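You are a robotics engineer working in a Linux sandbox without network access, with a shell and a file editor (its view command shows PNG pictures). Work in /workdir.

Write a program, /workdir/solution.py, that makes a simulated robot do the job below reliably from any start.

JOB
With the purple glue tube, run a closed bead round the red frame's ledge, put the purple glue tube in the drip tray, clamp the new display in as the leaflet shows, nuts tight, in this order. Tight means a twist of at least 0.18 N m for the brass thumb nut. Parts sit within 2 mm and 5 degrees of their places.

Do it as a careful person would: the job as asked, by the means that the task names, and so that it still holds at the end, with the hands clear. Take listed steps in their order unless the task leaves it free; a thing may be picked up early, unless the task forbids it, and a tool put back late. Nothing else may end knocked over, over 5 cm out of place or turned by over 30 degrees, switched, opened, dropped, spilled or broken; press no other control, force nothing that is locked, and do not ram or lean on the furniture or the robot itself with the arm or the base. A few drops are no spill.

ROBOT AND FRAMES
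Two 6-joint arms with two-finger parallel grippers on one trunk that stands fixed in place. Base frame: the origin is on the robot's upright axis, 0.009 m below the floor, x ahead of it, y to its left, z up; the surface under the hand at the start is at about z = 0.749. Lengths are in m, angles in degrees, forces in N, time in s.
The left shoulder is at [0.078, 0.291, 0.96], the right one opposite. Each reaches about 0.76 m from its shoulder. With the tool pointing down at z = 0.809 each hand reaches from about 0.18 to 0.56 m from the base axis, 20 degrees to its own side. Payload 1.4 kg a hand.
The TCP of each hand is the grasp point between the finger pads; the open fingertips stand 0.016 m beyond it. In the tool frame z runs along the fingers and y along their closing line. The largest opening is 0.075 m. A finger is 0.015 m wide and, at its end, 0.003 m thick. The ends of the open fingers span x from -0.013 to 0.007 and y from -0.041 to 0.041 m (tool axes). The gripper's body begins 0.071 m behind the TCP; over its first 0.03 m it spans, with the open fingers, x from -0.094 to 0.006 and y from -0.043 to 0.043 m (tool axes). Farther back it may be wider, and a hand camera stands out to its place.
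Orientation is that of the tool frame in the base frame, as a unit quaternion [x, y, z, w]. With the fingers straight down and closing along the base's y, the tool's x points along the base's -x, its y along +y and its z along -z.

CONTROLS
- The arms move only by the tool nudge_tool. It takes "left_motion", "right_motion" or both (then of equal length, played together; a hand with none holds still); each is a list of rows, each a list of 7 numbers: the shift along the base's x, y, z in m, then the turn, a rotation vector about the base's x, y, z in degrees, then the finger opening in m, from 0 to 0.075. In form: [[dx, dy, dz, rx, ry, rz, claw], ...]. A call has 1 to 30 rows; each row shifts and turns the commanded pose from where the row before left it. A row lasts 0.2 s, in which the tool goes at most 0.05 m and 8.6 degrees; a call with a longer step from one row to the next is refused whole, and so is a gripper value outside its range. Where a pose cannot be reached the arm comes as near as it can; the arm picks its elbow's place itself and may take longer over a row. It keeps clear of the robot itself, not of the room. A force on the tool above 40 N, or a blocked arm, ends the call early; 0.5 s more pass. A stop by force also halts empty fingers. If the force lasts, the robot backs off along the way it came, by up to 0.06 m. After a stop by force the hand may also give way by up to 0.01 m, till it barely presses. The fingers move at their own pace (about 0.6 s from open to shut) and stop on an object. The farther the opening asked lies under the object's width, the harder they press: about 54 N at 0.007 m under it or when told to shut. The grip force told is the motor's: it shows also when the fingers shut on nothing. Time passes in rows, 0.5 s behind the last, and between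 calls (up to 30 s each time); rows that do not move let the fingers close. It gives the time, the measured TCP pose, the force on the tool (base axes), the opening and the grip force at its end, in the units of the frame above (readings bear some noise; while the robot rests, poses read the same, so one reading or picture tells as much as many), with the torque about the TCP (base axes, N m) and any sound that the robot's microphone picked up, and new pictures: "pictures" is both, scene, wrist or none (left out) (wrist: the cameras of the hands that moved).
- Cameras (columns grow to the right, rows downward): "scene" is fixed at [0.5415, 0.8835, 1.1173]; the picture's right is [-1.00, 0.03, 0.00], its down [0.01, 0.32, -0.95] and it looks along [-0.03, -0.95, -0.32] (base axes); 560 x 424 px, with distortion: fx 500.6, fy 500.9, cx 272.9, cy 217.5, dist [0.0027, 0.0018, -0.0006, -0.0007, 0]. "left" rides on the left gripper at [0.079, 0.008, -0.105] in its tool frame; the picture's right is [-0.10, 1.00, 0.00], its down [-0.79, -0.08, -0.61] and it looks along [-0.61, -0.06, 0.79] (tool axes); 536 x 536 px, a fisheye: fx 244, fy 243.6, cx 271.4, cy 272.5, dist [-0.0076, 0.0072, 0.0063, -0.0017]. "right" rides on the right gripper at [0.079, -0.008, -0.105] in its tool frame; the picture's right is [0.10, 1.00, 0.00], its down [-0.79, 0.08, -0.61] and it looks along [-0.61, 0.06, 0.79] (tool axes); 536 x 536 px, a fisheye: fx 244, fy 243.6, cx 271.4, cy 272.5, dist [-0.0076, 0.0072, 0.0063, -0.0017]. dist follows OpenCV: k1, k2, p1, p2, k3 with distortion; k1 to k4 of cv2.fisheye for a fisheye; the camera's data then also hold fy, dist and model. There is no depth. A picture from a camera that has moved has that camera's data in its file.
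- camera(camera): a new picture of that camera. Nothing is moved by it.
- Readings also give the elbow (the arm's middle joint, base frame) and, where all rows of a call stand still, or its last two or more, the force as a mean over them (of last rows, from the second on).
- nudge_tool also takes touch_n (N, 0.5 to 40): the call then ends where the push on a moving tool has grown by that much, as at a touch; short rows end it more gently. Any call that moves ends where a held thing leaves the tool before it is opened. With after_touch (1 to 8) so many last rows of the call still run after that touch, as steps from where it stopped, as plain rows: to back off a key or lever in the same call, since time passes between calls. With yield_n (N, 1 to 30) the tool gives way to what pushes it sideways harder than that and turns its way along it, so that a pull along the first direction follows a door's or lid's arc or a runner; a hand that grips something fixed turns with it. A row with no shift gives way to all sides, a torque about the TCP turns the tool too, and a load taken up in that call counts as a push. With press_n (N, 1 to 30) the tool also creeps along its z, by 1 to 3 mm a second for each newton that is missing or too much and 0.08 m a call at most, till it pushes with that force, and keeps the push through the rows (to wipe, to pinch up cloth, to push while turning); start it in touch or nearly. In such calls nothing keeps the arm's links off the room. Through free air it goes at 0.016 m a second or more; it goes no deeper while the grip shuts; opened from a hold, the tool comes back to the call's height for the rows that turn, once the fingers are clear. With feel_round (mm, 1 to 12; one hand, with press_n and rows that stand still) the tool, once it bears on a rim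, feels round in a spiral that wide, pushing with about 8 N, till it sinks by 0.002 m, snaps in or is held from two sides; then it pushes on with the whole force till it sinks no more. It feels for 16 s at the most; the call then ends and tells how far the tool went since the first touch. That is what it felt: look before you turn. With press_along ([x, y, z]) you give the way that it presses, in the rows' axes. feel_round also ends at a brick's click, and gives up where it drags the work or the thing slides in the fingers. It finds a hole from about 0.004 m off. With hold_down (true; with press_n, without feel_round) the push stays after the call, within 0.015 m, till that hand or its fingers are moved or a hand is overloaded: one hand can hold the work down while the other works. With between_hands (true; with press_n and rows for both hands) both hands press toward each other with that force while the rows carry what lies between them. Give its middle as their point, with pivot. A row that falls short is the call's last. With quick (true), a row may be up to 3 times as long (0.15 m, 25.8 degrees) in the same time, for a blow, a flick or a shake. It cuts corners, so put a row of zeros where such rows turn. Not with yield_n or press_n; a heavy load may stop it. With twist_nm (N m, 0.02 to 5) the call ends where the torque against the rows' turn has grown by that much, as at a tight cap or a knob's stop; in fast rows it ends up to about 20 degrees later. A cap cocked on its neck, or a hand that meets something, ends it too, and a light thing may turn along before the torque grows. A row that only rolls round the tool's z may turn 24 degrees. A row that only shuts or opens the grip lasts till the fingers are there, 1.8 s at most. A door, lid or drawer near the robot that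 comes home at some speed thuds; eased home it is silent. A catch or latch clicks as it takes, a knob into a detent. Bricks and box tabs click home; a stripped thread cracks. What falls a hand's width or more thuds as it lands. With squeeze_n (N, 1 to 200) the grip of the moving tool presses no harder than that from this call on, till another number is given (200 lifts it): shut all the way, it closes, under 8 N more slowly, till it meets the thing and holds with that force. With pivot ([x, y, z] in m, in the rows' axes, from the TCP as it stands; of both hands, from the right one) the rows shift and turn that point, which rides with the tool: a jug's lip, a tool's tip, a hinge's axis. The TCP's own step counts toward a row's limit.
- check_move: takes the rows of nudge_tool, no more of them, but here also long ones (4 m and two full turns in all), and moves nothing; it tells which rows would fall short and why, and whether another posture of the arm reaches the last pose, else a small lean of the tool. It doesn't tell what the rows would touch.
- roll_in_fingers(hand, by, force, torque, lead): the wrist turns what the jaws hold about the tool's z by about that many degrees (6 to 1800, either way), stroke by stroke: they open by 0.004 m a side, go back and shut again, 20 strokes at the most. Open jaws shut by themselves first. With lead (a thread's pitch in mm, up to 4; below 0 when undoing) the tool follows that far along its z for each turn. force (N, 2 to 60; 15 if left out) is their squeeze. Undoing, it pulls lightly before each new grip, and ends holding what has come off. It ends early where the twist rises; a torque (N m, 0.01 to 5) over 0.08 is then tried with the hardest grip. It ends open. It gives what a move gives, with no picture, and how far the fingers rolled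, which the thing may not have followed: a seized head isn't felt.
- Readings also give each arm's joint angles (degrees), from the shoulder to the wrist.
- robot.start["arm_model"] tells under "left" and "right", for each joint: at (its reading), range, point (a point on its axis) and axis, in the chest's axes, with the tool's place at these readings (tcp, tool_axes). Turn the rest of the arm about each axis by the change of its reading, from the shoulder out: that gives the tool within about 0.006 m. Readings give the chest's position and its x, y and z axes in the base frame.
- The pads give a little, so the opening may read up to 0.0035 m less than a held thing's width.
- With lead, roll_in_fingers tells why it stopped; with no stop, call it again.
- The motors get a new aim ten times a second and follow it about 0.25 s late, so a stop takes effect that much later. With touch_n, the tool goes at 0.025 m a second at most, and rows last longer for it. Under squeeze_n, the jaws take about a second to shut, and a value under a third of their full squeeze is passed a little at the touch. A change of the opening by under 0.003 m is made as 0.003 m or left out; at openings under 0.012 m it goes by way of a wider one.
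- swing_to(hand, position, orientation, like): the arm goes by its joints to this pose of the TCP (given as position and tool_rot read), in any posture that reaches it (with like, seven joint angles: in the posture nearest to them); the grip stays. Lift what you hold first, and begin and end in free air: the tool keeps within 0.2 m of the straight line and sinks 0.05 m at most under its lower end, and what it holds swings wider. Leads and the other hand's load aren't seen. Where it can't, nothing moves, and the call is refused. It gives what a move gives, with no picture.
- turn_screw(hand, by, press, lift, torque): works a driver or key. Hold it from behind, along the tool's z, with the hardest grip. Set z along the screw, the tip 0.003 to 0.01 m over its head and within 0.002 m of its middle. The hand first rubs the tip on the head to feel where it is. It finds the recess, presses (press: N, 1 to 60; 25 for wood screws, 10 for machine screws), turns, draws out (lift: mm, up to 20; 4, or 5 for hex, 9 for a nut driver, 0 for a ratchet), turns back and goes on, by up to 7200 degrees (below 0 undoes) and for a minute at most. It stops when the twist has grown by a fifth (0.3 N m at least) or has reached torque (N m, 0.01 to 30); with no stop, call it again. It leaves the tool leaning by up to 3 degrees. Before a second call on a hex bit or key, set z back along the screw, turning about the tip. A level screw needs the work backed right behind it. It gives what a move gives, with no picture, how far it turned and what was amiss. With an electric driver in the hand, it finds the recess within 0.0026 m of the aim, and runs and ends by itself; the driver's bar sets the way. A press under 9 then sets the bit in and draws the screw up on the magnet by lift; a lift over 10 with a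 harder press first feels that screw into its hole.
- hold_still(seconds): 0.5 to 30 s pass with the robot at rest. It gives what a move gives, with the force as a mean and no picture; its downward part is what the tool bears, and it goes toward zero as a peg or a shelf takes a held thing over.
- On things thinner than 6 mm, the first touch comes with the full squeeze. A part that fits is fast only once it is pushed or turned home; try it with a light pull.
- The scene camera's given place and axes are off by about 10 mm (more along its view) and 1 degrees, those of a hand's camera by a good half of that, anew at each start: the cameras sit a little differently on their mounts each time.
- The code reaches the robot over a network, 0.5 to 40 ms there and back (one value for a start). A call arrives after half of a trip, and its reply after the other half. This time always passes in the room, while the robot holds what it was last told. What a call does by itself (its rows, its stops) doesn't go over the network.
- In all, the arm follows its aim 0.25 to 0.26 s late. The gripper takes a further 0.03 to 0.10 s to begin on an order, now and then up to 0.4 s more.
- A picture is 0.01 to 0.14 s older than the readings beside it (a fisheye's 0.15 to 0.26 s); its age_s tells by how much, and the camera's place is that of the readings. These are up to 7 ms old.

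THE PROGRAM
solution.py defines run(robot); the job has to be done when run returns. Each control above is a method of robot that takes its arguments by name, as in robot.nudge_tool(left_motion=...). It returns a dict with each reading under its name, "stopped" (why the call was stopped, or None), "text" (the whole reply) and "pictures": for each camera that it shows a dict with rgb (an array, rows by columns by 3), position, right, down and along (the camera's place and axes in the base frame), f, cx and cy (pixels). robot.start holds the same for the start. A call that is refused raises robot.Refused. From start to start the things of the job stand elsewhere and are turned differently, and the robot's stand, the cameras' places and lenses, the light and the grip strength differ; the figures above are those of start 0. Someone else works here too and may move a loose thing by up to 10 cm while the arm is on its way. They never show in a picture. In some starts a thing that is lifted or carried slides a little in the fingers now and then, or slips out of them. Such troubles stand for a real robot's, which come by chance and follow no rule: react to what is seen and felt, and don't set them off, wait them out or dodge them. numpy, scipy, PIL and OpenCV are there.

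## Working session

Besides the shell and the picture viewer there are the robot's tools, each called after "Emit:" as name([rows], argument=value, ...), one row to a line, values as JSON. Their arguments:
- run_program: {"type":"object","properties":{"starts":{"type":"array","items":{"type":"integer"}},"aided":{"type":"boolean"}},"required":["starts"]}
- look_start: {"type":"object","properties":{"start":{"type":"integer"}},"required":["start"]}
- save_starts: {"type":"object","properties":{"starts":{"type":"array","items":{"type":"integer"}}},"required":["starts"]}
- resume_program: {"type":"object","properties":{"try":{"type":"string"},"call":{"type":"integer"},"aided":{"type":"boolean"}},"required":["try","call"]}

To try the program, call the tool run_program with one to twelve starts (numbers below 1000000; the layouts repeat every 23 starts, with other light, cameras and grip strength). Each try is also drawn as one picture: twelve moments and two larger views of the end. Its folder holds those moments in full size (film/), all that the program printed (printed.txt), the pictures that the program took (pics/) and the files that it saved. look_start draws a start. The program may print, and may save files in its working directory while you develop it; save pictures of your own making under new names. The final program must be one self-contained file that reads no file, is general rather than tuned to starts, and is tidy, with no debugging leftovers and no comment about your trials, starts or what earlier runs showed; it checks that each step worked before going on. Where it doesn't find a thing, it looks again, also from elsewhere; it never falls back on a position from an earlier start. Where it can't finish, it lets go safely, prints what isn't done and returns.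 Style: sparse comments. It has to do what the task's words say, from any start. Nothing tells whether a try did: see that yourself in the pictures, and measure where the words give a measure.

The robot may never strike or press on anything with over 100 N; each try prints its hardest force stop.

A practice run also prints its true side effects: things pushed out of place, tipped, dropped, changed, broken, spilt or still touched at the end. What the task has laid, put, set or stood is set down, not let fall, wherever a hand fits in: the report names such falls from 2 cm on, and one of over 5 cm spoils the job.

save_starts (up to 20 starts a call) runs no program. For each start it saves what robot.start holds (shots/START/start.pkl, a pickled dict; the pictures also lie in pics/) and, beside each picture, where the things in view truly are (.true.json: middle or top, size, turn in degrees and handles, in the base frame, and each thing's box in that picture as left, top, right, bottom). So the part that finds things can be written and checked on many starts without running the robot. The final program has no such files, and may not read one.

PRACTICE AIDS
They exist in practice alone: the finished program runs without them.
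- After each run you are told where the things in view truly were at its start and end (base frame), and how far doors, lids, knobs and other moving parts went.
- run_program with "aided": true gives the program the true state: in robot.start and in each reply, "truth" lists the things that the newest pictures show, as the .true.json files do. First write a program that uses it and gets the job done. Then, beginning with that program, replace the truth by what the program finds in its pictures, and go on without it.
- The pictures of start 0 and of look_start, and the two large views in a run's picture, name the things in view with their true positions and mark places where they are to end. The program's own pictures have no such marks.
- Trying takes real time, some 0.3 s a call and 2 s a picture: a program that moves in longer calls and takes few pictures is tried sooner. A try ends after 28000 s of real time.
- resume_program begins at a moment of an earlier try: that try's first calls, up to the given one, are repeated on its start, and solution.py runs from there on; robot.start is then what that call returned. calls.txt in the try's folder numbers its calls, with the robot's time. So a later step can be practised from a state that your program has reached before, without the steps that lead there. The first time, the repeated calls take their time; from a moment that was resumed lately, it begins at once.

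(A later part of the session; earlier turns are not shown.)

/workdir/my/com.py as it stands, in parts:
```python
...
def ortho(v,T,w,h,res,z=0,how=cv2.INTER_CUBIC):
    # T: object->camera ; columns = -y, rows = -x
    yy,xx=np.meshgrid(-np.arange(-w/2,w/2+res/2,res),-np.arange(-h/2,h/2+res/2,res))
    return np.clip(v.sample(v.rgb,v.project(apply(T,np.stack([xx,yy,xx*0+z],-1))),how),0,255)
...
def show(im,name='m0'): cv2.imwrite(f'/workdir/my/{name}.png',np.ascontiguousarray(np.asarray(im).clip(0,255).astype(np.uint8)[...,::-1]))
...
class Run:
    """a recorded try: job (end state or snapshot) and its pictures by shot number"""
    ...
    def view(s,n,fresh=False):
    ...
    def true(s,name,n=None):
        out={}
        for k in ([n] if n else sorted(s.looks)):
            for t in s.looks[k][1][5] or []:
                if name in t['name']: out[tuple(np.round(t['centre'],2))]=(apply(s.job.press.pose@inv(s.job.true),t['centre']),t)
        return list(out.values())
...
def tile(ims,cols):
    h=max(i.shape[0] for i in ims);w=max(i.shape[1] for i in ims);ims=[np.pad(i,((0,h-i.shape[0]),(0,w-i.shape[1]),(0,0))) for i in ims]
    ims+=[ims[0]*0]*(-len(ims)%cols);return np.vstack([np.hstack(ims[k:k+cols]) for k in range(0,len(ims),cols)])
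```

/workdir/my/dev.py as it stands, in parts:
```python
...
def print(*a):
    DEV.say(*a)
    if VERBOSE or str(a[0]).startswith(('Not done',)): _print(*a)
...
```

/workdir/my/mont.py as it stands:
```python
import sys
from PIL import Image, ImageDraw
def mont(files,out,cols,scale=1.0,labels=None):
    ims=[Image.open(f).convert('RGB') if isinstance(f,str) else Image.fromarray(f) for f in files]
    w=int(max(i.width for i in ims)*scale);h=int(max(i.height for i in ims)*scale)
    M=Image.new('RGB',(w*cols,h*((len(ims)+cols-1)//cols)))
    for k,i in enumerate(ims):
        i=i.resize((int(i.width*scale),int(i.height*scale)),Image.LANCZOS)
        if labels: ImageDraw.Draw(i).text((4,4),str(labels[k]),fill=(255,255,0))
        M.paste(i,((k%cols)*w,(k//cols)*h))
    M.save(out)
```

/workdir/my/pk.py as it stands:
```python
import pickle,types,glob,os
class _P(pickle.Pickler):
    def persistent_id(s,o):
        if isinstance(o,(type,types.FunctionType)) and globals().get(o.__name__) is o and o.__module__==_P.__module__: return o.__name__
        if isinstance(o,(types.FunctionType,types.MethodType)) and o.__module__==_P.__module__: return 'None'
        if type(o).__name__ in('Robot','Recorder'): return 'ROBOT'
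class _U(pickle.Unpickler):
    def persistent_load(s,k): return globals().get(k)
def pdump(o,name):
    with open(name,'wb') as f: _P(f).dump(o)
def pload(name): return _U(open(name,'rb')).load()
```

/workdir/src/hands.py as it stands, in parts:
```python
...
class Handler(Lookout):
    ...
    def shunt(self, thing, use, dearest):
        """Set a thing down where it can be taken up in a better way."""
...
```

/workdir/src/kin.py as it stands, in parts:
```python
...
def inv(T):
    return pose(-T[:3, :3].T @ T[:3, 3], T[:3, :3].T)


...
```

Emit:
run_program(starts=[1,2,3,6,7,9,10,15,20,8,12,19], aided=true)

```text
start 1: the program ran to its end; ended at 3121 s after 2258 calls; force stops 0; side effects: none; picture: runs/043_start1/film.png
truly, at the start (base frame, m): purple glue tube middle [0.59, -0.012, 0.828], turned 0.0 degrees; red frame middle [0.446, -0.007, 0.755], turned 175.0 degrees; drip top [0.631, 0.168, 0.743], turned -95.0 degrees; new display middle [0.383, 0.225, 0.752], turned -172.0 degrees; rubber press pad middle [0.487, 0.24, 0.756], turned -82.0 degrees; clear press plate middle [0.521, -0.238, 0.769], turned -47.0 degrees; brass thumb nut middle [0.304, -0.279, 0.752], turned -144.0 degrees; brass thumb nut middle [0.334, -0.046, 0.746], turned 102.0 degrees; brass thumb nut middle [0.486, -0.397, 0.746], turned 94.0 degrees; brass thumb nut middle [0.265, -0.22, 0.746], turned -9.0 degrees; display rest middle [0.432, 0.232, 0.745], turned -82.0 degrees; clamp rest middle [0.441, -0.243, 0.745], turned -95.0 degrees; glue stand middle [0.59, -0.012, 0.77], turned -90.0 degrees; drip tray middle [0.631, 0.168, 0.748], turned -95.0 degrees; teal mister middle [0.437, -0.473, 0.793], turned -95.0 degrees; blue swab tube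 middle [0.538, -0.466, 0.78], turned -95.0 degrees
truly, at the end (base frame, m): purple glue tube middle [0.626, 0.172, 0.754], turned -21.0 degrees; red frame middle [0.446, -0.007, 0.755], turned 175.0 degrees; drip top [0.631, 0.168, 0.743], turned -95.0 degrees; new display middle [0.446, -0.006, 0.757], turned 175.0 degrees; rubber press pad middle [0.445, -0.007, 0.762], turned -95.0 degrees; clear press plate middle [0.446, -0.006, 0.784], turned -95.0 degrees; brass thumb nut middle [0.49, -0.077, 0.781], turned 132.0 degrees; brass thumb nut middle [0.501, 0.055, 0.781], turned -73.0 degrees; brass thumb nut middle [0.401, 0.063, 0.781], turned -43.0 degrees; brass thumb nut middle [0.39, -0.069, 0.781], turned -101.0 degrees; cleaning caddy middle [0.311, -0.543, 0.756], turned -95.0 degrees; teal mister middle [0.437, -0.473, 0.793], turned -95.0 degrees; yellow lens brush middle [0.421, -0.552, 0.791], turned -95.0 degrees; orange squeegee middle [0.425, -0.628, 0.77], turned -75.0 degrees; blue swab tube middle [0.538, -0.466, 0.78], turned -95.0 degrees; clamp rest middle [0.441, -0.243, 0.745], turned -95.0 degrees
0:91.2 1:1098.5 2:1130.5 3:1223.7 4:1292.7 5:1417.3 6:1534.9 7:1710.0 8:1791.3 9:1974.8 10:2062.1 11:2232.1 12:2325.9 13:2511.6 14:3116.1 pics 351 cpu 163

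start 2: the program ran to its end; ended at 2208 s after 1915 calls; force stops 0; side effects: dp glue is still touched; picture: runs/043_start2/film.png
truly, at the start (base frame, m): purple glue tube middle [0.613, -0.109, 0.82], turned -17.0 degrees; red frame middle [0.431, -0.045, 0.746], turned 179.0 degrees; drip top [0.584, 0.172, 0.735], turned -80.0 degrees; new display middle [0.331, 0.164, 0.744], turned 179.0 degrees; rubber press pad middle [0.436, 0.163, 0.748], turned -91.0 degrees; clear press plate middle [0.597, -0.296, 0.756], turned 112.0 degrees; brass thumb nut middle [0.286, -0.341, 0.738], turned 10.0 degrees; brass thumb nut middle [0.35, -0.168, 0.738], turned 157.0 degrees; brass thumb nut middle [0.388, -0.292, 0.744], turned 66.0 degrees; brass thumb nut middle [0.524, -0.076, 0.738], turned 3.0 degrees; display rest middle [0.381, 0.164, 0.737], turned -91.0 degrees; clamp rest middle [0.457, -0.331, 0.737], turned -81.0 degrees; glue stand middle [0.613, -0.109, 0.762], turned -107.0 degrees; teal mister middle [0.454, -0.51, 0.785], turned -91.0 degrees; drip tray middle [0.584, 0.172, 0.74], turned -80.0 degrees; blue swab tube middle [0.554, -0.497, 0.772], turned -91.0 degrees
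truly, at the end (base frame, m): purple glue tube middle [0.277, 0.25, 0.983], turned -17.0 degrees; red frame middle [0.431, -0.044, 0.746], turned 179.0 degrees; drip top [0.584, 0.172, 0.735], turned -80.0 degrees; new display middle [0.331, 0.164, 0.744], turned 179.0 degrees; rubber press pad middle [0.436, 0.163, 0.748], turned -91.0 degrees; clear press plate middle [0.597, -0.296, 0.756], turned 112.0 degrees; brass thumb nut middle [0.286, -0.341, 0.738], turned 10.0 degrees; brass thumb nut middle [0.35, -0.168, 0.738], turned 157.0 degrees; brass thumb nut middle [0.388, -0.292, 0.744], turned 66.0 degrees; brass thumb nut middle [0.524, -0.076, 0.738], turned 3.0 degrees; display rest middle [0.381, 0.164, 0.737], turned -91.0 degrees; clamp rest middle [0.457, -0.331, 0.737], turned -81.0 degrees; teal mister middle [0.454, -0.51, 0.785], turned -91.0 degrees; drip tray middle [0.584, 0.172, 0.74], turned -80.0 degrees; blue port board middle [0.495, 0.483, 0.746], turned -91.0 degrees; glue stand middle [0.613, -0.109, 0.762], turned -107.0 degrees
Not done: the bead of glue
0:90.6 1:2208.2 pics 458 cpu 369

start 3: the program ran to its end; ended at 3517 s after 2643 calls; force stops 0; side effects: none; picture: runs/043_start3/film.png
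truly, at the start (base frame, m): purple glue tube middle [0.665, 0.082, 0.837], turned -24.0 degrees; red frame middle [0.531, 0.088, 0.763], turned -177.0 degrees; drip top [0.713, 0.29, 0.752], turned -96.0 degrees; new display middle [0.428, 0.31, 0.761], turned -168.0 degrees; rubber press pad middle [0.531, 0.332, 0.765], turned -78.0 degrees; clear press plate middle [0.692, -0.13, 0.774], turned -16.0 degrees; brass thumb nut middle [0.407, 0.129, 0.755], turned -9.0 degrees; brass thumb nut middle [0.407, -0.213, 0.755], turned -142.0 degrees; brass thumb nut middle [0.426, -0.004, 0.755], turned 71.0 degrees; brass thumb nut middle [0.418, -0.307, 0.755], turned -141.0 degrees; cleaning caddy middle [0.465, -0.46, 0.765], turned -87.0 degrees; display rest middle [0.477, 0.321, 0.754], turned -78.0 degrees; yellow lens brush middle [0.575, -0.456, 0.8], turned -87.0 degrees; teal mister middle [0.582, -0.375, 0.802], turned -87.0 degrees; orange squeegee middle [0.588, -0.53, 0.779], turned -67.0 degrees; glue stand middle [0.665, 0.082, 0.779], turned -114.0 degrees
truly, at the end (base frame, m): purple glue tube middle [0.71, 0.286, 0.763], turned -1.0 degrees; red frame middle [0.532, 0.088, 0.763], turned -177.0 degrees; drip top [0.713, 0.29, 0.752], turned -96.0 degrees; new display middle [0.532, 0.087, 0.765], turned -177.0 degrees; rubber press pad middle [0.531, 0.087, 0.771], turned -88.0 degrees; clear press plate middle [0.532, 0.087, 0.792], turned 93.0 degrees; brass thumb nut middle [0.578, 0.156, 0.79], turned 33.0 degrees; brass thumb nut middle [0.584, 0.024, 0.79], turned -132.0 degrees; brass thumb nut middle [0.484, 0.02, 0.79], turned 14.0 degrees; brass thumb nut middle [0.479, 0.152, 0.79], turned 33.0 degrees; cleaning caddy middle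 [0.465, -0.46, 0.765], turned -87.0 degrees; display rest middle [0.477, 0.32, 0.754], turned -78.0 degrees; yellow lens brush middle [0.575, -0.456, 0.8], turned -87.0 degrees; teal mister middle [0.582, -0.375, 0.802], turned -87.0 degrees; blue port board middle [0.565, 0.619, 0.763], turned -87.0 degrees; orange squeegee middle [0.588, -0.53, 0.779], turned -67.0 degrees
0:97.2 1:1023.6 2:1054.9 3:1135.3 4:1209.0 5:1413.6 6:1502.9 7:1691.3 8:1781.8 9:1964.0 10:2124.9 11:2371.9 12:2528.2 13:2710.6 14:3512.3 pics 408 cpu 188

start 6: the program ran to its end; ended at 3638 s after 2735 calls; force stops 0; side effects: none; picture: runs/043_start6/film.png
truly, at the start (base frame, m): purple glue tube middle [0.545, 0.046, 0.827], turned 1.0 degrees; red frame middle [0.386, 0.044, 0.754], turned -179.0 degrees; drip top [0.548, 0.248, 0.742], turned -88.0 degrees; new display middle [0.305, 0.302, 0.751], turned -176.0 degrees; rubber press pad middle [0.41, 0.309, 0.755], turned -86.0 degrees; clear press plate middle [0.455, -0.274, 0.763], turned -3.0 degrees; brass thumb nut middle [0.555, -0.069, 0.745], turned -13.0 degrees; brass thumb nut middle [0.294, -0.002, 0.745], turned 131.0 degrees; brass thumb nut middle [0.437, -0.092, 0.751], turned 39.0 degrees; brass thumb nut middle [0.337, -0.341, 0.745], turned 2.0 degrees; teal mister middle [0.428, -0.42, 0.792], turned -89.0 degrees; yellow lens brush middle [0.42, -0.501, 0.79], turned -89.0 degrees; cleaning caddy middle [0.31, -0.503, 0.755], turned -89.0 degrees; orange squeegee middle [0.432, -0.575, 0.769], turned -69.0 degrees; blue swab tube middle [0.528, -0.403, 0.779], turned -89.0 degrees; red dust blower middle [0.53, -0.488, 0.797], turned -89.0 degrees
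truly, at the end (base frame, m): purple glue tube middle [0.548, 0.243, 0.753], turned 15.0 degrees; red frame middle [0.386, 0.044, 0.754], turned -179.0 degrees; drip top [0.548, 0.248, 0.742], turned -88.0 degrees; new display middle [0.386, 0.044, 0.756], turned -178.0 degrees; rubber press pad middle [0.386, 0.044, 0.761], turned 92.0 degrees; clear press plate middle [0.387, 0.044, 0.783], turned -88.0 degrees; brass thumb nut middle [0.438, -0.021, 0.78], turned -88.0 degrees; brass thumb nut middle [0.435, 0.111, 0.78], turned -157.0 degrees; brass thumb nut middle [0.338, -0.024, 0.78], turned -23.0 degrees; yellow lens brush middle [0.42, -0.501, 0.79], turned -89.0 degrees; teal mister middle [0.428, -0.42, 0.792], turned -89.0 degrees; cleaning caddy middle [0.31, -0.503, 0.755], turned -89.0 degrees; orange squeegee middle [0.432, -0.575, 0.769], turned -69.0 degrees; display rest middle [0.355, 0.305, 0.744], turned -86.0 degrees; blue swab tube middle [0.528, -0.403, 0.779], turned -89.0 degrees; red dust blower middle [0.53, -0.488, 0.797], turned -89.0 degrees
0:90.7 1:1516.3 2:1555.9 3:1661.1 4:1735.2 5:1924.0 6:2025.6 7:2195.5 8:2291.4 9:2466.5 10:2562.9 11:2736.7 12:2841.8 13:3011.8 14:3631.9 pics 497 cpu 209

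start 7: the program ran to its end; ended at 3452 s after 2554 calls; force stops 0; side effects: none; picture: runs/043_start7/film.png
truly, at the start (base frame, m): purple glue tube middle [0.639, -0.089, 0.838], turned -32.0 degrees; red frame middle [0.492, -0.054, 0.765], turned 174.0 degrees; drip top [0.688, 0.172, 0.753], turned -93.0 degrees; new display middle [0.447, 0.209, 0.762], turned 168.0 degrees; rubber press pad middle [0.55, 0.188, 0.766], turned -102.0 degrees; clear press plate middle [0.579, -0.314, 0.779], turned -23.0 degrees; brass thumb nut middle [0.378, -0.002, 0.756], turned -128.0 degrees; brass thumb nut middle [0.371, -0.095, 0.756], turned 12.0 degrees; brass thumb nut middle [0.37, -0.381, 0.762], turned 73.0 degrees; brass thumb nut middle [0.41, -0.413, 0.757], turned -161.0 degrees; display rest middle [0.496, 0.199, 0.755], turned -102.0 degrees; clamp rest middle [0.497, -0.325, 0.755], turned -99.0 degrees; teal mister middle [0.477, -0.519, 0.803], turned -96.0 degrees; glue stand middle [0.639, -0.089, 0.78], turned -122.0 degrees; blue swab tube middle [0.578, -0.514, 0.79], turned -96.0 degrees; cleaning caddy middle [0.35, -0.588, 0.766], turned -96.0 degrees
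truly, at the end (base frame, m): purple glue tube middle [0.668, 0.157, 0.766], turned 180.0 degrees; red frame middle [0.492, -0.054, 0.765], turned 174.0 degrees; drip top [0.688, 0.172, 0.753], turned -93.0 degrees; new display middle [0.492, -0.054, 0.767], turned 174.0 degrees; rubber press pad middle [0.493, -0.054, 0.772], turned -96.0 degrees; clear press plate middle [0.493, -0.054, 0.794], turned 84.0 degrees; brass thumb nut middle [0.548, 0.007, 0.791], turned -169.0 degrees; brass thumb nut middle [0.436, -0.115, 0.791], turned -15.0 degrees; brass thumb nut middle [0.535, -0.124, 0.791], turned 121.0 degrees; brass thumb nut middle [0.448, 0.017, 0.791], turned -50.0 degrees; cleaning caddy middle [0.35, -0.588, 0.766], turned -96.0 degrees; teal mister middle [0.477, -0.519, 0.803], turned -96.0 degrees; yellow lens brush middle [0.459, -0.598, 0.801], turned -96.0 degrees; clamp rest middle [0.497, -0.325, 0.755], turned -99.0 degrees; orange squeegee middle [0.462, -0.674, 0.78], turned -76.0 degrees; blue swab tube middle [0.578, -0.514, 0.79], turned -96.0 degrees
0:93.2 1:1275.4 2:1314.1 3:1416.0 4:1491.5 5:1603.6 6:1695.2 7:1896.6 8:1994.2 9:2168.1 10:2241.9 11:2427.2 12:2555.8 13:2733.8 14:3444.9 pics 437 cpu 183

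start 9: the program ran to its end; ended at 1643 s after 1421 calls; force stops 0; side effects: none; picture: runs/043_start9/film.png
truly, at the start (base frame, m): purple glue tube middle [0.552, -0.051, 0.822], turned -33.0 degrees; red frame middle [0.432, -0.032, 0.749], turned 180.0 degrees; drip top [0.603, 0.196, 0.737], turned -96.0 degrees; new display middle [0.364, 0.206, 0.746], turned -178.0 degrees; rubber press pad middle [0.469, 0.209, 0.75], turned -88.0 degrees; clear press plate middle [0.519, -0.345, 0.76], turned -122.0 degrees; brass thumb nut middle [0.282, -0.022, 0.74], turned 50.0 degrees; brass thumb nut middle [0.288, -0.157, 0.74], turned 56.0 degrees; brass thumb nut middle [0.343, -0.096, 0.74], turned -27.0 degrees; brass thumb nut middle [0.544, -0.138, 0.74], turned 45.0 degrees; clamp rest middle [0.447, -0.267, 0.74], turned -90.0 degrees; display rest middle [0.414, 0.207, 0.74], turned -88.0 degrees; glue stand middle [0.552, -0.051, 0.764], turned -123.0 degrees; teal mister middle [0.461, -0.497, 0.788], turned -90.0 degrees
truly, at the end (base frame, m): purple glue tube middle [0.597, 0.179, 0.748], turned -9.0 degrees; red frame middle [0.432, -0.032, 0.749], turned 180.0 degrees; drip top [0.603, 0.196, 0.737], turned -96.0 degrees; new display middle [0.432, -0.033, 0.751], turned 180.0 degrees; rubber press pad middle [0.469, 0.209, 0.75], turned -88.0 degrees; clear press plate middle [0.519, -0.345, 0.76], turned -122.0 degrees; brass thumb nut middle [0.282, -0.022, 0.74], turned 50.0 degrees; brass thumb nut middle [0.288, -0.157, 0.74], turned 56.0 degrees; brass thumb nut middle [0.343, -0.096, 0.74], turned -27.0 degrees; brass thumb nut middle [0.544, -0.138, 0.74], turned 45.0 degrees; glue stand middle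 [0.552, -0.051, 0.764], turned -123.0 degrees; display rest middle [0.414, 0.207, 0.74], turned -88.0 degrees; clamp rest middle [0.447, -0.267, 0.74], turned -90.0 degrees; drip tray middle [0.603, 0.196, 0.742], turned -96.0 degrees; cleaning caddy middle [0.341, -0.576, 0.75], turned -90.0 degrees; teal mister middle [0.461, -0.497, 0.788], turned -90.0 degrees
Not done: the display into the frame
0:90.2 1:1069.9 2:1106.5 3:1642.6 pics 305 cpu 103

start 10: the program ran to its end; ended at 2014 s after 1576 calls; force stops 0; side effects: none; picture: runs/043_start10/film.png
truly, at the start (base frame, m): purple glue tube middle [0.628, 0.057, 0.832], turned -14.0 degrees; red frame middle [0.473, 0.112, 0.758], turned -176.0 degrees; drip top [0.63, 0.31, 0.746], turned -88.0 degrees; new display middle [0.392, 0.338, 0.756], turned -165.0 degrees; rubber press pad middle [0.493, 0.365, 0.759], turned -75.0 degrees; clear press plate middle [0.611, -0.19, 0.768], turned -84.0 degrees; brass thumb nut middle [0.486, -0.027, 0.755], turned -135.0 degrees; brass thumb nut middle [0.477, -0.134, 0.755], turned -28.0 degrees; brass thumb nut middle [0.391, -0.067, 0.755], turned 97.0 degrees; brass thumb nut middle [0.386, 0.02, 0.749], turned 166.0 degrees; cleaning caddy middle [0.425, -0.438, 0.759], turned -86.0 degrees; display rest middle [0.44, 0.351, 0.749], turned -75.0 degrees; yellow lens brush middle [0.535, -0.429, 0.795], turned -86.0 degrees; teal mister middle [0.539, -0.349, 0.797], turned -86.0 degrees; orange squeegee middle [0.551, -0.503, 0.773], turned -66.0 degrees; drip tray middle [0.63, 0.31, 0.751], turned -88.0 degrees
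truly, at the end (base frame, m): purple glue tube middle [0.622, 0.273, 0.758], turned 170.0 degrees; red frame middle [0.473, 0.112, 0.758], turned -176.0 degrees; drip top [0.616, 0.301, 0.746], turned -93.0 degrees; new display middle [0.472, 0.112, 0.76], turned -176.0 degrees; rubber press pad middle [0.493, 0.365, 0.759], turned -75.0 degrees; clear press plate middle [0.611, -0.19, 0.768], turned -84.0 degrees; brass thumb nut middle [0.486, -0.027, 0.755], turned -135.0 degrees; brass thumb nut middle [0.477, -0.134, 0.755], turned -28.0 degrees; brass thumb nut middle [0.391, -0.067, 0.755], turned 97.0 degrees; brass thumb nut middle [0.386, 0.02, 0.749], turned 166.0 degrees; glue stand middle [0.627, 0.058, 0.774], turned -104.0 degrees; clamp rest middle [0.512, -0.102, 0.749], turned -86.0 degrees; display rest middle [0.44, 0.351, 0.749], turned -75.0 degrees; drip tray middle [0.616, 0.301, 0.751], turned -93.0 degrees; cleaning caddy middle [0.425, -0.438, 0.759], turned -86.0 degrees; yellow lens brush middle [0.535, -0.429, 0.795], turned -86.0 degrees
Not done: the display into the frame
0:97.6 1:1048.9 2:1397.6 3:2014.4 pics 370 cpu 267

start 15: the program ran to its end; ended at 3344 s after 2555 calls; force stops 0; side effects: none; picture: runs/043_start15/film.png
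truly, at the start (base frame, m): purple glue tube middle [0.664, -0.058, 0.827], turned -34.0 degrees; red frame middle [0.481, -0.043, 0.753], turned 174.0 degrees; drip top [0.66, 0.13, 0.741], turned -94.0 degrees; new display middle [0.41, 0.207, 0.751], turned 166.0 degrees; rubber press pad middle [0.512, 0.181, 0.754], turned -104.0 degrees; clear press plate middle [0.686, -0.264, 0.763], turned -14.0 degrees; brass thumb nut middle [0.424, -0.351, 0.75], turned -111.0 degrees; brass thumb nut middle [0.564, -0.048, 0.744], turned -176.0 degrees; brass thumb nut middle [0.4, 0.012, 0.744], turned -127.0 degrees; brass thumb nut middle [0.306, -0.297, 0.744], turned -114.0 degrees; display rest middle [0.458, 0.195, 0.744], turned -104.0 degrees; clamp rest middle [0.536, -0.289, 0.744], turned -92.0 degrees; glue stand middle [0.664, -0.058, 0.768], turned -124.0 degrees; drip tray middle [0.66, 0.13, 0.746], turned -94.0 degrees; teal mister middle [0.464, -0.508, 0.792], turned -96.0 degrees
truly, at the end (base frame, m): purple glue tube middle [0.662, 0.131, 0.753], turned -14.0 degrees; red frame middle [0.481, -0.043, 0.753], turned 174.0 degrees; drip top [0.66, 0.13, 0.741], turned -94.0 degrees; new display middle [0.482, -0.043, 0.755], turned 174.0 degrees; rubber press pad middle [0.482, -0.044, 0.761], turned -96.0 degrees; clear press plate middle [0.482, -0.043, 0.782], turned 84.0 degrees; brass thumb nut middle [0.538, 0.018, 0.781], turned 104.0 degrees; brass thumb nut middle [0.564, -0.048, 0.744], turned -176.0 degrees; brass thumb nut middle [0.524, -0.113, 0.781], turned -11.0 degrees; brass thumb nut middle [0.425, -0.103, 0.781], turned -62.0 degrees; glue stand middle [0.664, -0.058, 0.769], turned -124.0 degrees; drip tray middle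 [0.66, 0.13, 0.746], turned -94.0 degrees; clamp rest middle [0.536, -0.289, 0.744], turned -92.0 degrees; display rest middle [0.458, 0.195, 0.744], turned -104.0 degrees; leaflet middle [0.839, 0.04, 0.87], turned -97.0 degrees; blue port board middle [0.592, 0.478, 0.753], turned -96.0 degrees
Not done: thumb nut 4 onto its stud
0:91.6 1:1683.6 2:1717.7 3:1829.1 4:1908.5 5:2057.0 6:2187.2 7:2398.4 8:2485.4 9:2665.1 10:2956.3 11:3128.7 12:3343.8 pics 489 cpu 199

start 20: the program ran to its end; ended at 4119 s after 3115 calls; force stops 0; side effects: none; picture: runs/043_start20/film.png
truly, at the start (base frame, m): purple glue tube middle [0.586, 0.061, 0.82], turned -1.0 degrees; red frame middle [0.426, 0.059, 0.746], turned 177.0 degrees; drip top [0.603, 0.24, 0.735], turned -99.0 degrees; new display middle [0.325, 0.276, 0.744], turned 173.0 degrees; rubber press pad middle [0.429, 0.264, 0.748], turned -96.0 degrees; clear press plate middle [0.581, -0.237, 0.758], turned 87.0 degrees; brass thumb nut middle [0.287, -0.01, 0.738], turned -90.0 degrees; brass thumb nut middle [0.537, -0.033, 0.738], turned -83.0 degrees; brass thumb nut middle [0.265, -0.118, 0.738], turned -2.0 degrees; brass thumb nut middle [0.357, -0.242, 0.744], turned -6.0 degrees; display rest middle [0.374, 0.27, 0.737], turned -96.0 degrees; clamp rest middle [0.456, -0.227, 0.737], turned -76.0 degrees; drip tray middle [0.603, 0.24, 0.74], turned -99.0 degrees; glue stand middle [0.586, 0.061, 0.762], turned -91.0 degrees; teal mister middle [0.432, -0.407, 0.785], turned -93.0 degrees; blue swab tube middle [0.533, -0.397, 0.772], turned -93.0 degrees
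truly, at the end (base frame, m): purple glue tube middle [0.6, 0.246, 0.746], turned -24.0 degrees; red frame middle [0.426, 0.06, 0.746], turned 177.0 degrees; drip top [0.603, 0.24, 0.735], turned -99.0 degrees; new display middle [0.426, 0.06, 0.748], turned 177.0 degrees; rubber press pad middle [0.426, 0.058, 0.754], turned 86.0 degrees; clear press plate middle [0.426, 0.059, 0.775], turned 86.0 degrees; brass thumb nut middle [0.373, -0.004, 0.773], turned 12.0 degrees; brass thumb nut middle [0.48, 0.122, 0.773], turned -129.0 degrees; brass thumb nut middle [0.473, -0.01, 0.773], turned 17.0 degrees; brass thumb nut middle [0.38, 0.127, 0.773], turned -23.0 degrees; cleaning caddy middle [0.308, -0.481, 0.748], turned -93.0 degrees; yellow lens brush middle [0.418, -0.486, 0.783], turned -93.0 degrees; teal mister middle [0.432, -0.407, 0.785], turned -93.0 degrees; orange squeegee middle [0.424, -0.562, 0.762], turned -73.0 degrees; display rest middle [0.374, 0.27, 0.737], turned -96.0 degrees; red dust blower middle [0.529, -0.482, 0.79], turned -93.0 degrees
0:88.3 1:1122.0 2:1163.1 3:1263.9 4:1347.1 5:1996.4 6:2102.8 7:2283.5 8:2729.9 9:2910.7 10:3001.2 11:3170.8 12:3265.3 13:3436.8 14:4114.8 pics 505 cpu 280

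start 8: the program ran to its end; ended at 1705 s after 1393 calls; force stops 0; side effects: none; picture: runs/043_start8/film.png
truly, at the start (base frame, m): purple glue tube middle [0.709, 0.163, 0.825], turned -28.0 degrees; red frame middle [0.528, 0.149, 0.751], turned -177.0 degrees; drip top [0.698, 0.374, 0.739], turned -83.0 degrees; new display middle [0.449, 0.401, 0.749], turned 175.0 degrees; rubber press pad middle [0.553, 0.391, 0.752], turned -95.0 degrees; clear press plate middle [0.685, -0.05, 0.761], turned -176.0 degrees; brass thumb nut middle [0.384, 0.22, 0.742], turned -153.0 degrees; brass thumb nut middle [0.54, -0.134, 0.748], turned -44.0 degrees; brass thumb nut middle [0.453, 0.055, 0.742], turned -116.0 degrees; brass thumb nut middle [0.524, -0.243, 0.742], turned 36.0 degrees; cleaning caddy middle [0.466, -0.4, 0.752], turned -87.0 degrees; display rest middle [0.499, 0.396, 0.742], turned -95.0 degrees; yellow lens brush middle [0.576, -0.394, 0.788], turned -87.0 degrees; teal mister middle [0.582, -0.313, 0.79], turned -87.0 degrees; orange squeegee middle [0.59, -0.468, 0.766], turned -67.0 degrees; red dust blower middle [0.685, -0.378, 0.794], turned -87.0 degrees
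truly, at the end (base frame, m): purple glue tube middle [0.685, 0.387, 0.751], turned 1.0 degrees; red frame middle [0.528, 0.149, 0.751], turned -177.0 degrees; drip top [0.697, 0.375, 0.739], turned -83.0 degrees; new display middle [0.529, 0.148, 0.753], turned -177.0 degrees; rubber press pad middle [0.553, 0.391, 0.752], turned -95.0 degrees; clear press plate middle [0.685, -0.05, 0.761], turned -176.0 degrees; brass thumb nut middle [0.384, 0.22, 0.742], turned -153.0 degrees; brass thumb nut middle [0.54, -0.134, 0.748], turned -44.0 degrees; brass thumb nut middle [0.453, 0.055, 0.742], turned -116.0 degrees; brass thumb nut middle [0.524, -0.243, 0.742], turned 36.0 degrees; glue stand middle [0.708, 0.163, 0.767], turned -118.0 degrees; clamp rest middle [0.532, -0.078, 0.742], turned -86.0 degrees; display rest middle [0.499, 0.396, 0.742], turned -95.0 degrees; drip tray middle [0.697, 0.375, 0.744], turned -83.0 degrees; cleaning caddy middle [0.466, -0.4, 0.752], turned -87.0 degrees; yellow lens brush middle [0.576, -0.394, 0.788], turned -87.0 degrees
Not done: the display into the frame
0:86.6 1:1047.0 2:1080.2 3:1704.9 pics 309 cpu 111

start 12: the program ran to its end; ended at 3990 s after 2982 calls; force stops 0; side effects: none; picture: runs/043_start12/film.png
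truly, at the start (base frame, m): purple glue tube middle [0.706, 0.037, 0.822], turned 16.0 degrees; red frame middle [0.508, 0.063, 0.748], turned 173.0 degrees; drip top [0.694, 0.295, 0.737], turned 87.0 degrees; new display middle [0.451, 0.308, 0.746], turned 170.0 degrees; rubber press pad middle [0.555, 0.291, 0.75], turned -100.0 degrees; clear press plate middle [0.647, -0.187, 0.759], turned 144.0 degrees; brass thumb nut middle [0.421, 0.055, 0.74], turned 1.0 degrees; brass thumb nut middle [0.341, -0.039, 0.74], turned 144.0 degrees; brass thumb nut middle [0.404, -0.231, 0.746], turned -87.0 degrees; brass thumb nut middle [0.521, -0.308, 0.74], turned 93.0 degrees; clamp rest middle [0.501, -0.167, 0.739], turned -100.0 degrees; display rest middle [0.5, 0.3, 0.739], turned -100.0 degrees; teal mister middle [0.485, -0.402, 0.787], turned -97.0 degrees
truly, at the end (base frame, m): purple glue tube middle [0.693, 0.292, 0.748], turned 5.0 degrees; red frame middle [0.508, 0.063, 0.748], turned 173.0 degrees; drip top [0.693, 0.295, 0.737], turned 87.0 degrees; new display middle [0.508, 0.062, 0.75], turned 173.0 degrees; rubber press pad middle [0.509, 0.062, 0.756], turned 84.0 degrees; clear press plate middle [0.508, 0.063, 0.777], turned -97.0 degrees; brass thumb nut middle [0.565, 0.123, 0.775], turned 13.0 degrees; brass thumb nut middle [0.451, 0.003, 0.775], turned 118.0 degrees; brass thumb nut middle [0.55, -0.008, 0.775], turned -132.0 degrees; brass thumb nut middle [0.466, 0.134, 0.775], turned 161.0 degrees; cleaning caddy middle [0.357, -0.468, 0.75], turned -97.0 degrees; yellow lens brush middle [0.466, -0.481, 0.785], turned -97.0 degrees; teal mister middle [0.485, -0.402, 0.787], turned -97.0 degrees; orange squeegee middle [0.467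, -0.556, 0.764], turned -77.0 degrees; red dust blower middle [0.576, -0.483, 0.792], turned -97.0 degrees; display rest middle [0.5, 0.3, 0.739], turned -100.0 degrees
0:91.3 1:1313.5 2:1352.1 3:1545.8 4:1757.1 5:2048.1 6:2156.4 7:2369.5 8:2455.7 9:2645.1 10:2791.6 11:3009.0 12:3156.1 13:3334.2 14:3985.3 pics 449 cpu 208

start 19: the program ran to its end; ended at 3161 s after 2313 calls; force stops 0; side effects: none; picture: runs/043_start19/film.png
truly, at the start (base frame, m): purple glue tube middle [0.575, 0.121, 0.828], turned 40.0 degrees; red frame middle [0.433, 0.156, 0.754], turned -173.0 degrees; drip top [0.606, 0.334, 0.743], turned -79.0 degrees; new display middle [0.316, 0.361, 0.752], turned -165.0 degrees; rubber press pad middle [0.418, 0.389, 0.756], turned -75.0 degrees; clear press plate middle [0.586, -0.134, 0.766], turned 152.0 degrees; brass thumb nut middle [0.36, 0.076, 0.746], turned 43.0 degrees; brass thumb nut middle [0.353, -0.215, 0.746], turned -69.0 degrees; brass thumb nut middle [0.456, -0.21, 0.746], turned -115.0 degrees; brass thumb nut middle [0.674, 0.051, 0.746], turned -118.0 degrees; cleaning caddy middle [0.407, -0.395, 0.756], turned -83.0 degrees; display rest middle [0.365, 0.374, 0.745], turned -75.0 degrees; yellow lens brush middle [0.516, -0.383, 0.791], turned -83.0 degrees; teal mister middle [0.517, -0.302, 0.793], turned -83.0 degrees; orange squeegee middle [0.535, -0.456, 0.77], turned -63.0 degrees; glue stand middle [0.575, 0.121, 0.77], turned -50.0 degrees
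truly, at the end (base frame, m): purple glue tube middle [0.6, 0.338, 0.754], turned -5.0 degrees; red frame middle [0.432, 0.156, 0.754], turned -173.0 degrees; drip top [0.606, 0.334, 0.743], turned -79.0 degrees; new display middle [0.431, 0.156, 0.757], turned -173.0 degrees; rubber press pad middle [0.432, 0.156, 0.762], turned -83.0 degrees; clear press plate middle [0.432, 0.157, 0.783], turned -83.0 degrees; brass thumb nut middle [0.475, 0.228, 0.781], turned -65.0 degrees; brass thumb nut middle [0.375, 0.216, 0.781], turned -102.0 degrees; brass thumb nut middle [0.49, 0.097, 0.781], turned -145.0 degrees; brass thumb nut middle [0.391, 0.085, 0.781], turned 174.0 degrees; display rest middle [0.365, 0.374, 0.745], turned -75.0 degrees; cleaning caddy middle [0.407, -0.395, 0.756], turned -83.0 degrees; yellow lens brush middle [0.516, -0.383, 0.791], turned -83.0 degrees; teal mister middle [0.517, -0.302, 0.793], turned -83.0 degrees; orange squeegee middle [0.535, -0.456, 0.77], turned -63.0 degrees; drip tray middle [0.606, 0.334, 0.748], turned -79.0 degrees
0:90.5 1:1021.3 2:1057.0 3:1157.5 4:1241.8 5:1457.9 6:1546.2 7:1724.3 8:1884.6 9:2071.8 10:2188.7 11:2364.7 12:2463.1 13:2645.1 14:3158.0 pics 375 cpu 176
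```

```bash
cd /workdir; cat > my/sb.sh <<'E'
#!/bin/bash
for d in /workdir/runs/$1_*; do echo -n "$(basename $d | sed 's/.*start//'): "; grep -E "Setback|>>|shunt|Traceback" $d/detail.txt | sed -E 's/Setback: (the )?//; s/shunt.*/shunt/; s/ +/ /g; s/(glue|thumb|rubber|press) //g' | cut -c1-90 | awk '{n=$1;$1="";if($0==p)printf "%s",n;else printf " |%s%s",$0,n;p=$0}'; echo; done
E
chmod +x my/sb.sh; my/sb.sh 043; grep -H " rim " runs/043_*/detail.txt | sed -E 's/runs.043_start//; s/.detail.txt//; s/ +/ /g' | awk -F'\\] \\[' '{print $1"] ["$2"]"}' | awk -F: '{c[$1]++; if(c[$1]<4)print}' | cut -c1-150
```

```text
1: 
10:  | tube is not lying in the drip tray.[248] | >> stopped in row 18 (left hand): the held thing left the tool; the commanded pose i[257] | tube slipped out of the fingers.[257] | no hand can get at the tube.[275][281] | display does not lie flush in the frame.[322][334][346][358][370]
12:  | display does not lie flush in the frame.[277] | pad does not sit right.[294] | plate does not sit right.[324]
15:  | nut is not where it was.[367][368][465][471][477][483][489]
19:  | shunt[305]
2:  | bead of does not close.[311] | tube slipped out of the fingers.[421] | tube is not where it was.[426] | tube is not in sight.[442][458]
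20:  | plate does not come to rest over its place.[324][340][374] | nut is not where it was.[423] | shunt[427] | fingers missed the nut.[430] | shunt[430]
3:  | shunt[359]
6:  | tube does not come to rest over its place.[325]
7:  | nut is not where it was.[395]
8:  | display does not lie flush in the frame.[261][273][285][297][309]
9:  | display does not lie flush in the frame.[257][269][281][293][305]
1:[235] rim 122 [ 0. 117.5 141.9 248.9 333.9] [50 51]
10:[312] rim 124 [ 0. 38.8 72.8 132.8 211.7] [ 96 97 111 112]
10:[315] rim 124 [ 0. 6.6 76.6 153.9 228.6] [ 95 96 97 111 112]
10:[318] rim 124 [ 0. 28.1 76.6 159.1 225. ] [ 96 97 111 112]
12:[267] rim 125 [ 0. 0. 2.7 220.1 346. ] [11 12 21 22 23 24 25 26 27 28 29 30 31 32 33 34 35 36 37 38 39 40 41 42 43 44 45 46 47 48 49 50 51 52 53 54
12:[270] rim 125 [ 29.9 43.9 161.7 294.4 410.5] [29 30 31 32 33 34 35]
12:[273] rim 125 [ 15.3 32.5 149.6 274.7 406.8] [29 30 31 32 33 34 35 36]
15:[333] rim 125 [ 48.6 81.5 140. 284.2 359.2] []
19:[251] rim 124 [ 0. 42.9 52.5 106.5 216.3] [103 104 105]
20:[289] rim 125 [ 0. 47. 63.6 119.5 245.6] [31 84 87 88]
20:[292] rim 124 [ 0. 52.4 69.2 120.1 225.4] [87 88]
3:[257] rim 123 [ 55.9 67.9 91.9 161.5 293.8] []
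6:[369] rim 124 [ 0. 68.2 106.5 179. 270.5] [87 88]
7:[313] rim 82 [ 0. 0. 0. 126.8 300. ] [ 0 86 87 89 91 92 93 94 95 96 97 98 99 100 101 102 103 104 105 106 107 108 109 110 111 112 113 114 115 116 117
7:[316] rim 82 [ 92.4 118.2 152.3 234.1 342.6] []
8:[251] rim 125 [ 0. 0. 0. 50.3 170.6] [ 0 2 3 4 5 6 7 8 9 10 11 12 13 14 15 16 17 18 19 25 26 29 30 44 45 47 48 49 50 93 95 99 100 101 102 103 104 10
8:[254] rim 125 [ 0. 0. 44.9 163.6 262.8] [25 26 28 29 30 31 32 33 39 44 45 47 48 49 50]
8:[257] rim 125 [ 0. 0. 53.8 144.8 259.4] [25 26 29 44 45 47 48 49 50]
9:[247] rim 117 [ 0. 2. 14.9 56.7 139.2] [ 0 11 31 44 45 46 48 51 83 84 98 101]
9:[250] rim 118 [ 0. 0. 0.8 31.2 133.1] [ 11 12 29 31 33 34 38 44 45 46 49 50 51 52 53 54 55 92 94 95 97 100 101 102 105 106 108 112 113 114 115 116 1
9:[253] rim 118 [ 0. 7.2 23.1 58. 143.9] [ 11 44 45 51 52 54 63 115]
```

```bash
cd /workdir && sed -n 164,190p my/com.py; cat > my/rim.py <<'E'
import sys; sys.path.insert(0,'my')
from com import *
ims=[]
for a in sys.argv[1:]:
    s,*ns=a.split(':');r=Run('043_start'+s)
    for n in map(int,ns):
        v=r.view(n);T=inv(v.pose)@r.job.press.pose
        ims.append(ortho(v,T,.175,.09,.00025,.0075)*1.5)
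        f=r.true('red frame',n);d=r.true('new display',n)
        if f and d: print(s,n,(d[0][0]-f[0][0])*1000,d[0][1:],f[0][1:])
show(tile(ims,2))
E
python3 my/rim.py 8:250:251:253:254 9:246:247
```

```text
class Run:
    """a recorded try: job (end state or snapshot) and its pictures by shot number"""
    def __init__(s,name,snap='end'):
        import glob
        s.dir=glob.glob(f'/workdir/runs/{name}')[0];s.job=pload(f'{s.dir}/end.pkl');s.looks={}
        for a in s.job.arms:
            for l in a.log:
                if isinstance(l[0],str): s.looks[l[4]]=(a,l)
        s.files=sorted((f for f in glob.glob(s.dir+'/pics/*.png') if not os.path.basename(f).startswith('000_') and 'scene' not in f),key=lambda f:int(os.path.basename(f).split('_')[0]))
        s.first=max(s.looks)-len(s.files)+1
        if snap!='end': s.job=pload(f'{s.dir}/{snap}.pkl')
    def view(s,n,fresh=False):
        import json
        a,l=s.looks[n];f=s.files[n-s.first];d=json.load(open(f[:-3]+'json'));d['rgb']=cv2.imread(f)[...,::-1]
        v=View(d);v.q,v.arm,v.opening,v.truth,v.load=l[1],a,l[2],l[5],l[6]
        v.pose=l[7] if len(l)>7 else l[3]
        if fresh:
            loc=a.local;a.local=loc*0;v.pose=a.place(v.q)@a.mount;a.local=loc
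        v.tool=v.pose@inv(a.mount)
        return v.without(v.tool,gripper_solids(l[2]))
    def true(s,name,n=None):
        out={}
        for k in ([n] if n else sorted(s.looks)):
            for t in s.looks[k][1][5] or []:
                if name in t['name']: out[tuple(np.round(t['centre'],2))]=(apply(s.job.press.pose@inv(s.job.true),t['centre']),t)
        return list(out.values())
def crop(v,T,edges=None,box=100,s=3,pts=None,gain=1.):
8 250 [1.23 1.87 3.  ] ({'name': 'new display', 'centre': [0.528, 0.151, 0.754], 'size': [0.068, 0.153, 0.003], 'yaw': -177.0, 'tilt': 179, 'foot_top_z': [0.752, 0.757]},) ({'name': 'red frame', 'centre': [0.527, 0.149, 0.751], 'size': [0.071, 0.156, 0.008], 'yaw': -177.0, 'tilt': 180, 'foot_top_z': [0.747, 0.755]},)
8 251 [1.23 1.87 3.  ] ({'name': 'new display', 'centre': [0.528, 0.151, 0.754], 'size': [0.068, 0.153, 0.003], 'yaw': -177.0, 'tilt': 179, 'foot_top_z': [0.752, 0.757]},) ({'name': 'red frame', 'centre': [0.527, 0.149, 0.751], 'size': [0.071, 0.156, 0.008], 'yaw': -177.0, 'tilt': 180, 'foot_top_z': [0.747, 0.755]},)
8 253 [-0.12 -0.99  2.  ] ({'name': 'new display', 'centre': [0.527, 0.148, 0.753], 'size': [0.068, 0.153, 0.003], 'yaw': -177.0, 'tilt': 180, 'foot_top_z': [0.752, 0.755]},) ({'name': 'red frame', 'centre': [0.527, 0.149, 0.751], 'size': [0.071, 0.156, 0.008], 'yaw': -177.0, 'tilt': 180, 'foot_top_z': [0.747, 0.755]},)
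8 254 [-0.12 -0.99  2.  ] ({'name': 'new display', 'centre': [0.527, 0.148, 0.753], 'size': [0.068, 0.153, 0.003], 'yaw': -177.0, 'tilt': 180, 'foot_top_z': [0.752, 0.755]},) ({'name': 'red frame', 'centre': [0.527, 0.149, 0.751], 'size': [0.071, 0.156, 0.008], 'yaw': -177.0, 'tilt': 180, 'foot_top_z': [0.747, 0.755]},)
9 246 [0. 0. 2.] ({'name': 'new display', 'centre': [0.432, -0.032, 0.751], 'size': [0.068, 0.153, 0.003], 'yaw': -180.0, 'tilt': 180, 'foot_top_z': [0.75, 0.753]},) ({'name': 'red frame', 'centre': [0.432, -0.032, 0.749], 'size': [0.071, 0.156, 0.008], 'yaw': -180.0, 'tilt': 180, 'foot_top_z': [0.745, 0.753]},)
9 247 [0. 0. 2.] ({'name': 'new display', 'centre': [0.432, -0.032, 0.751], 'size': [0.068, 0.153, 0.003], 'yaw': -180.0, 'tilt': 180, 'foot_top_z': [0.75, 0.753]},) ({'name': 'red frame', 'centre': [0.432, -0.032, 0.749], 'size': [0.071, 0.156, 0.008], 'yaw': -180.0, 'tilt': 180, 'foot_top_z': [0.745, 0.753]},)
```

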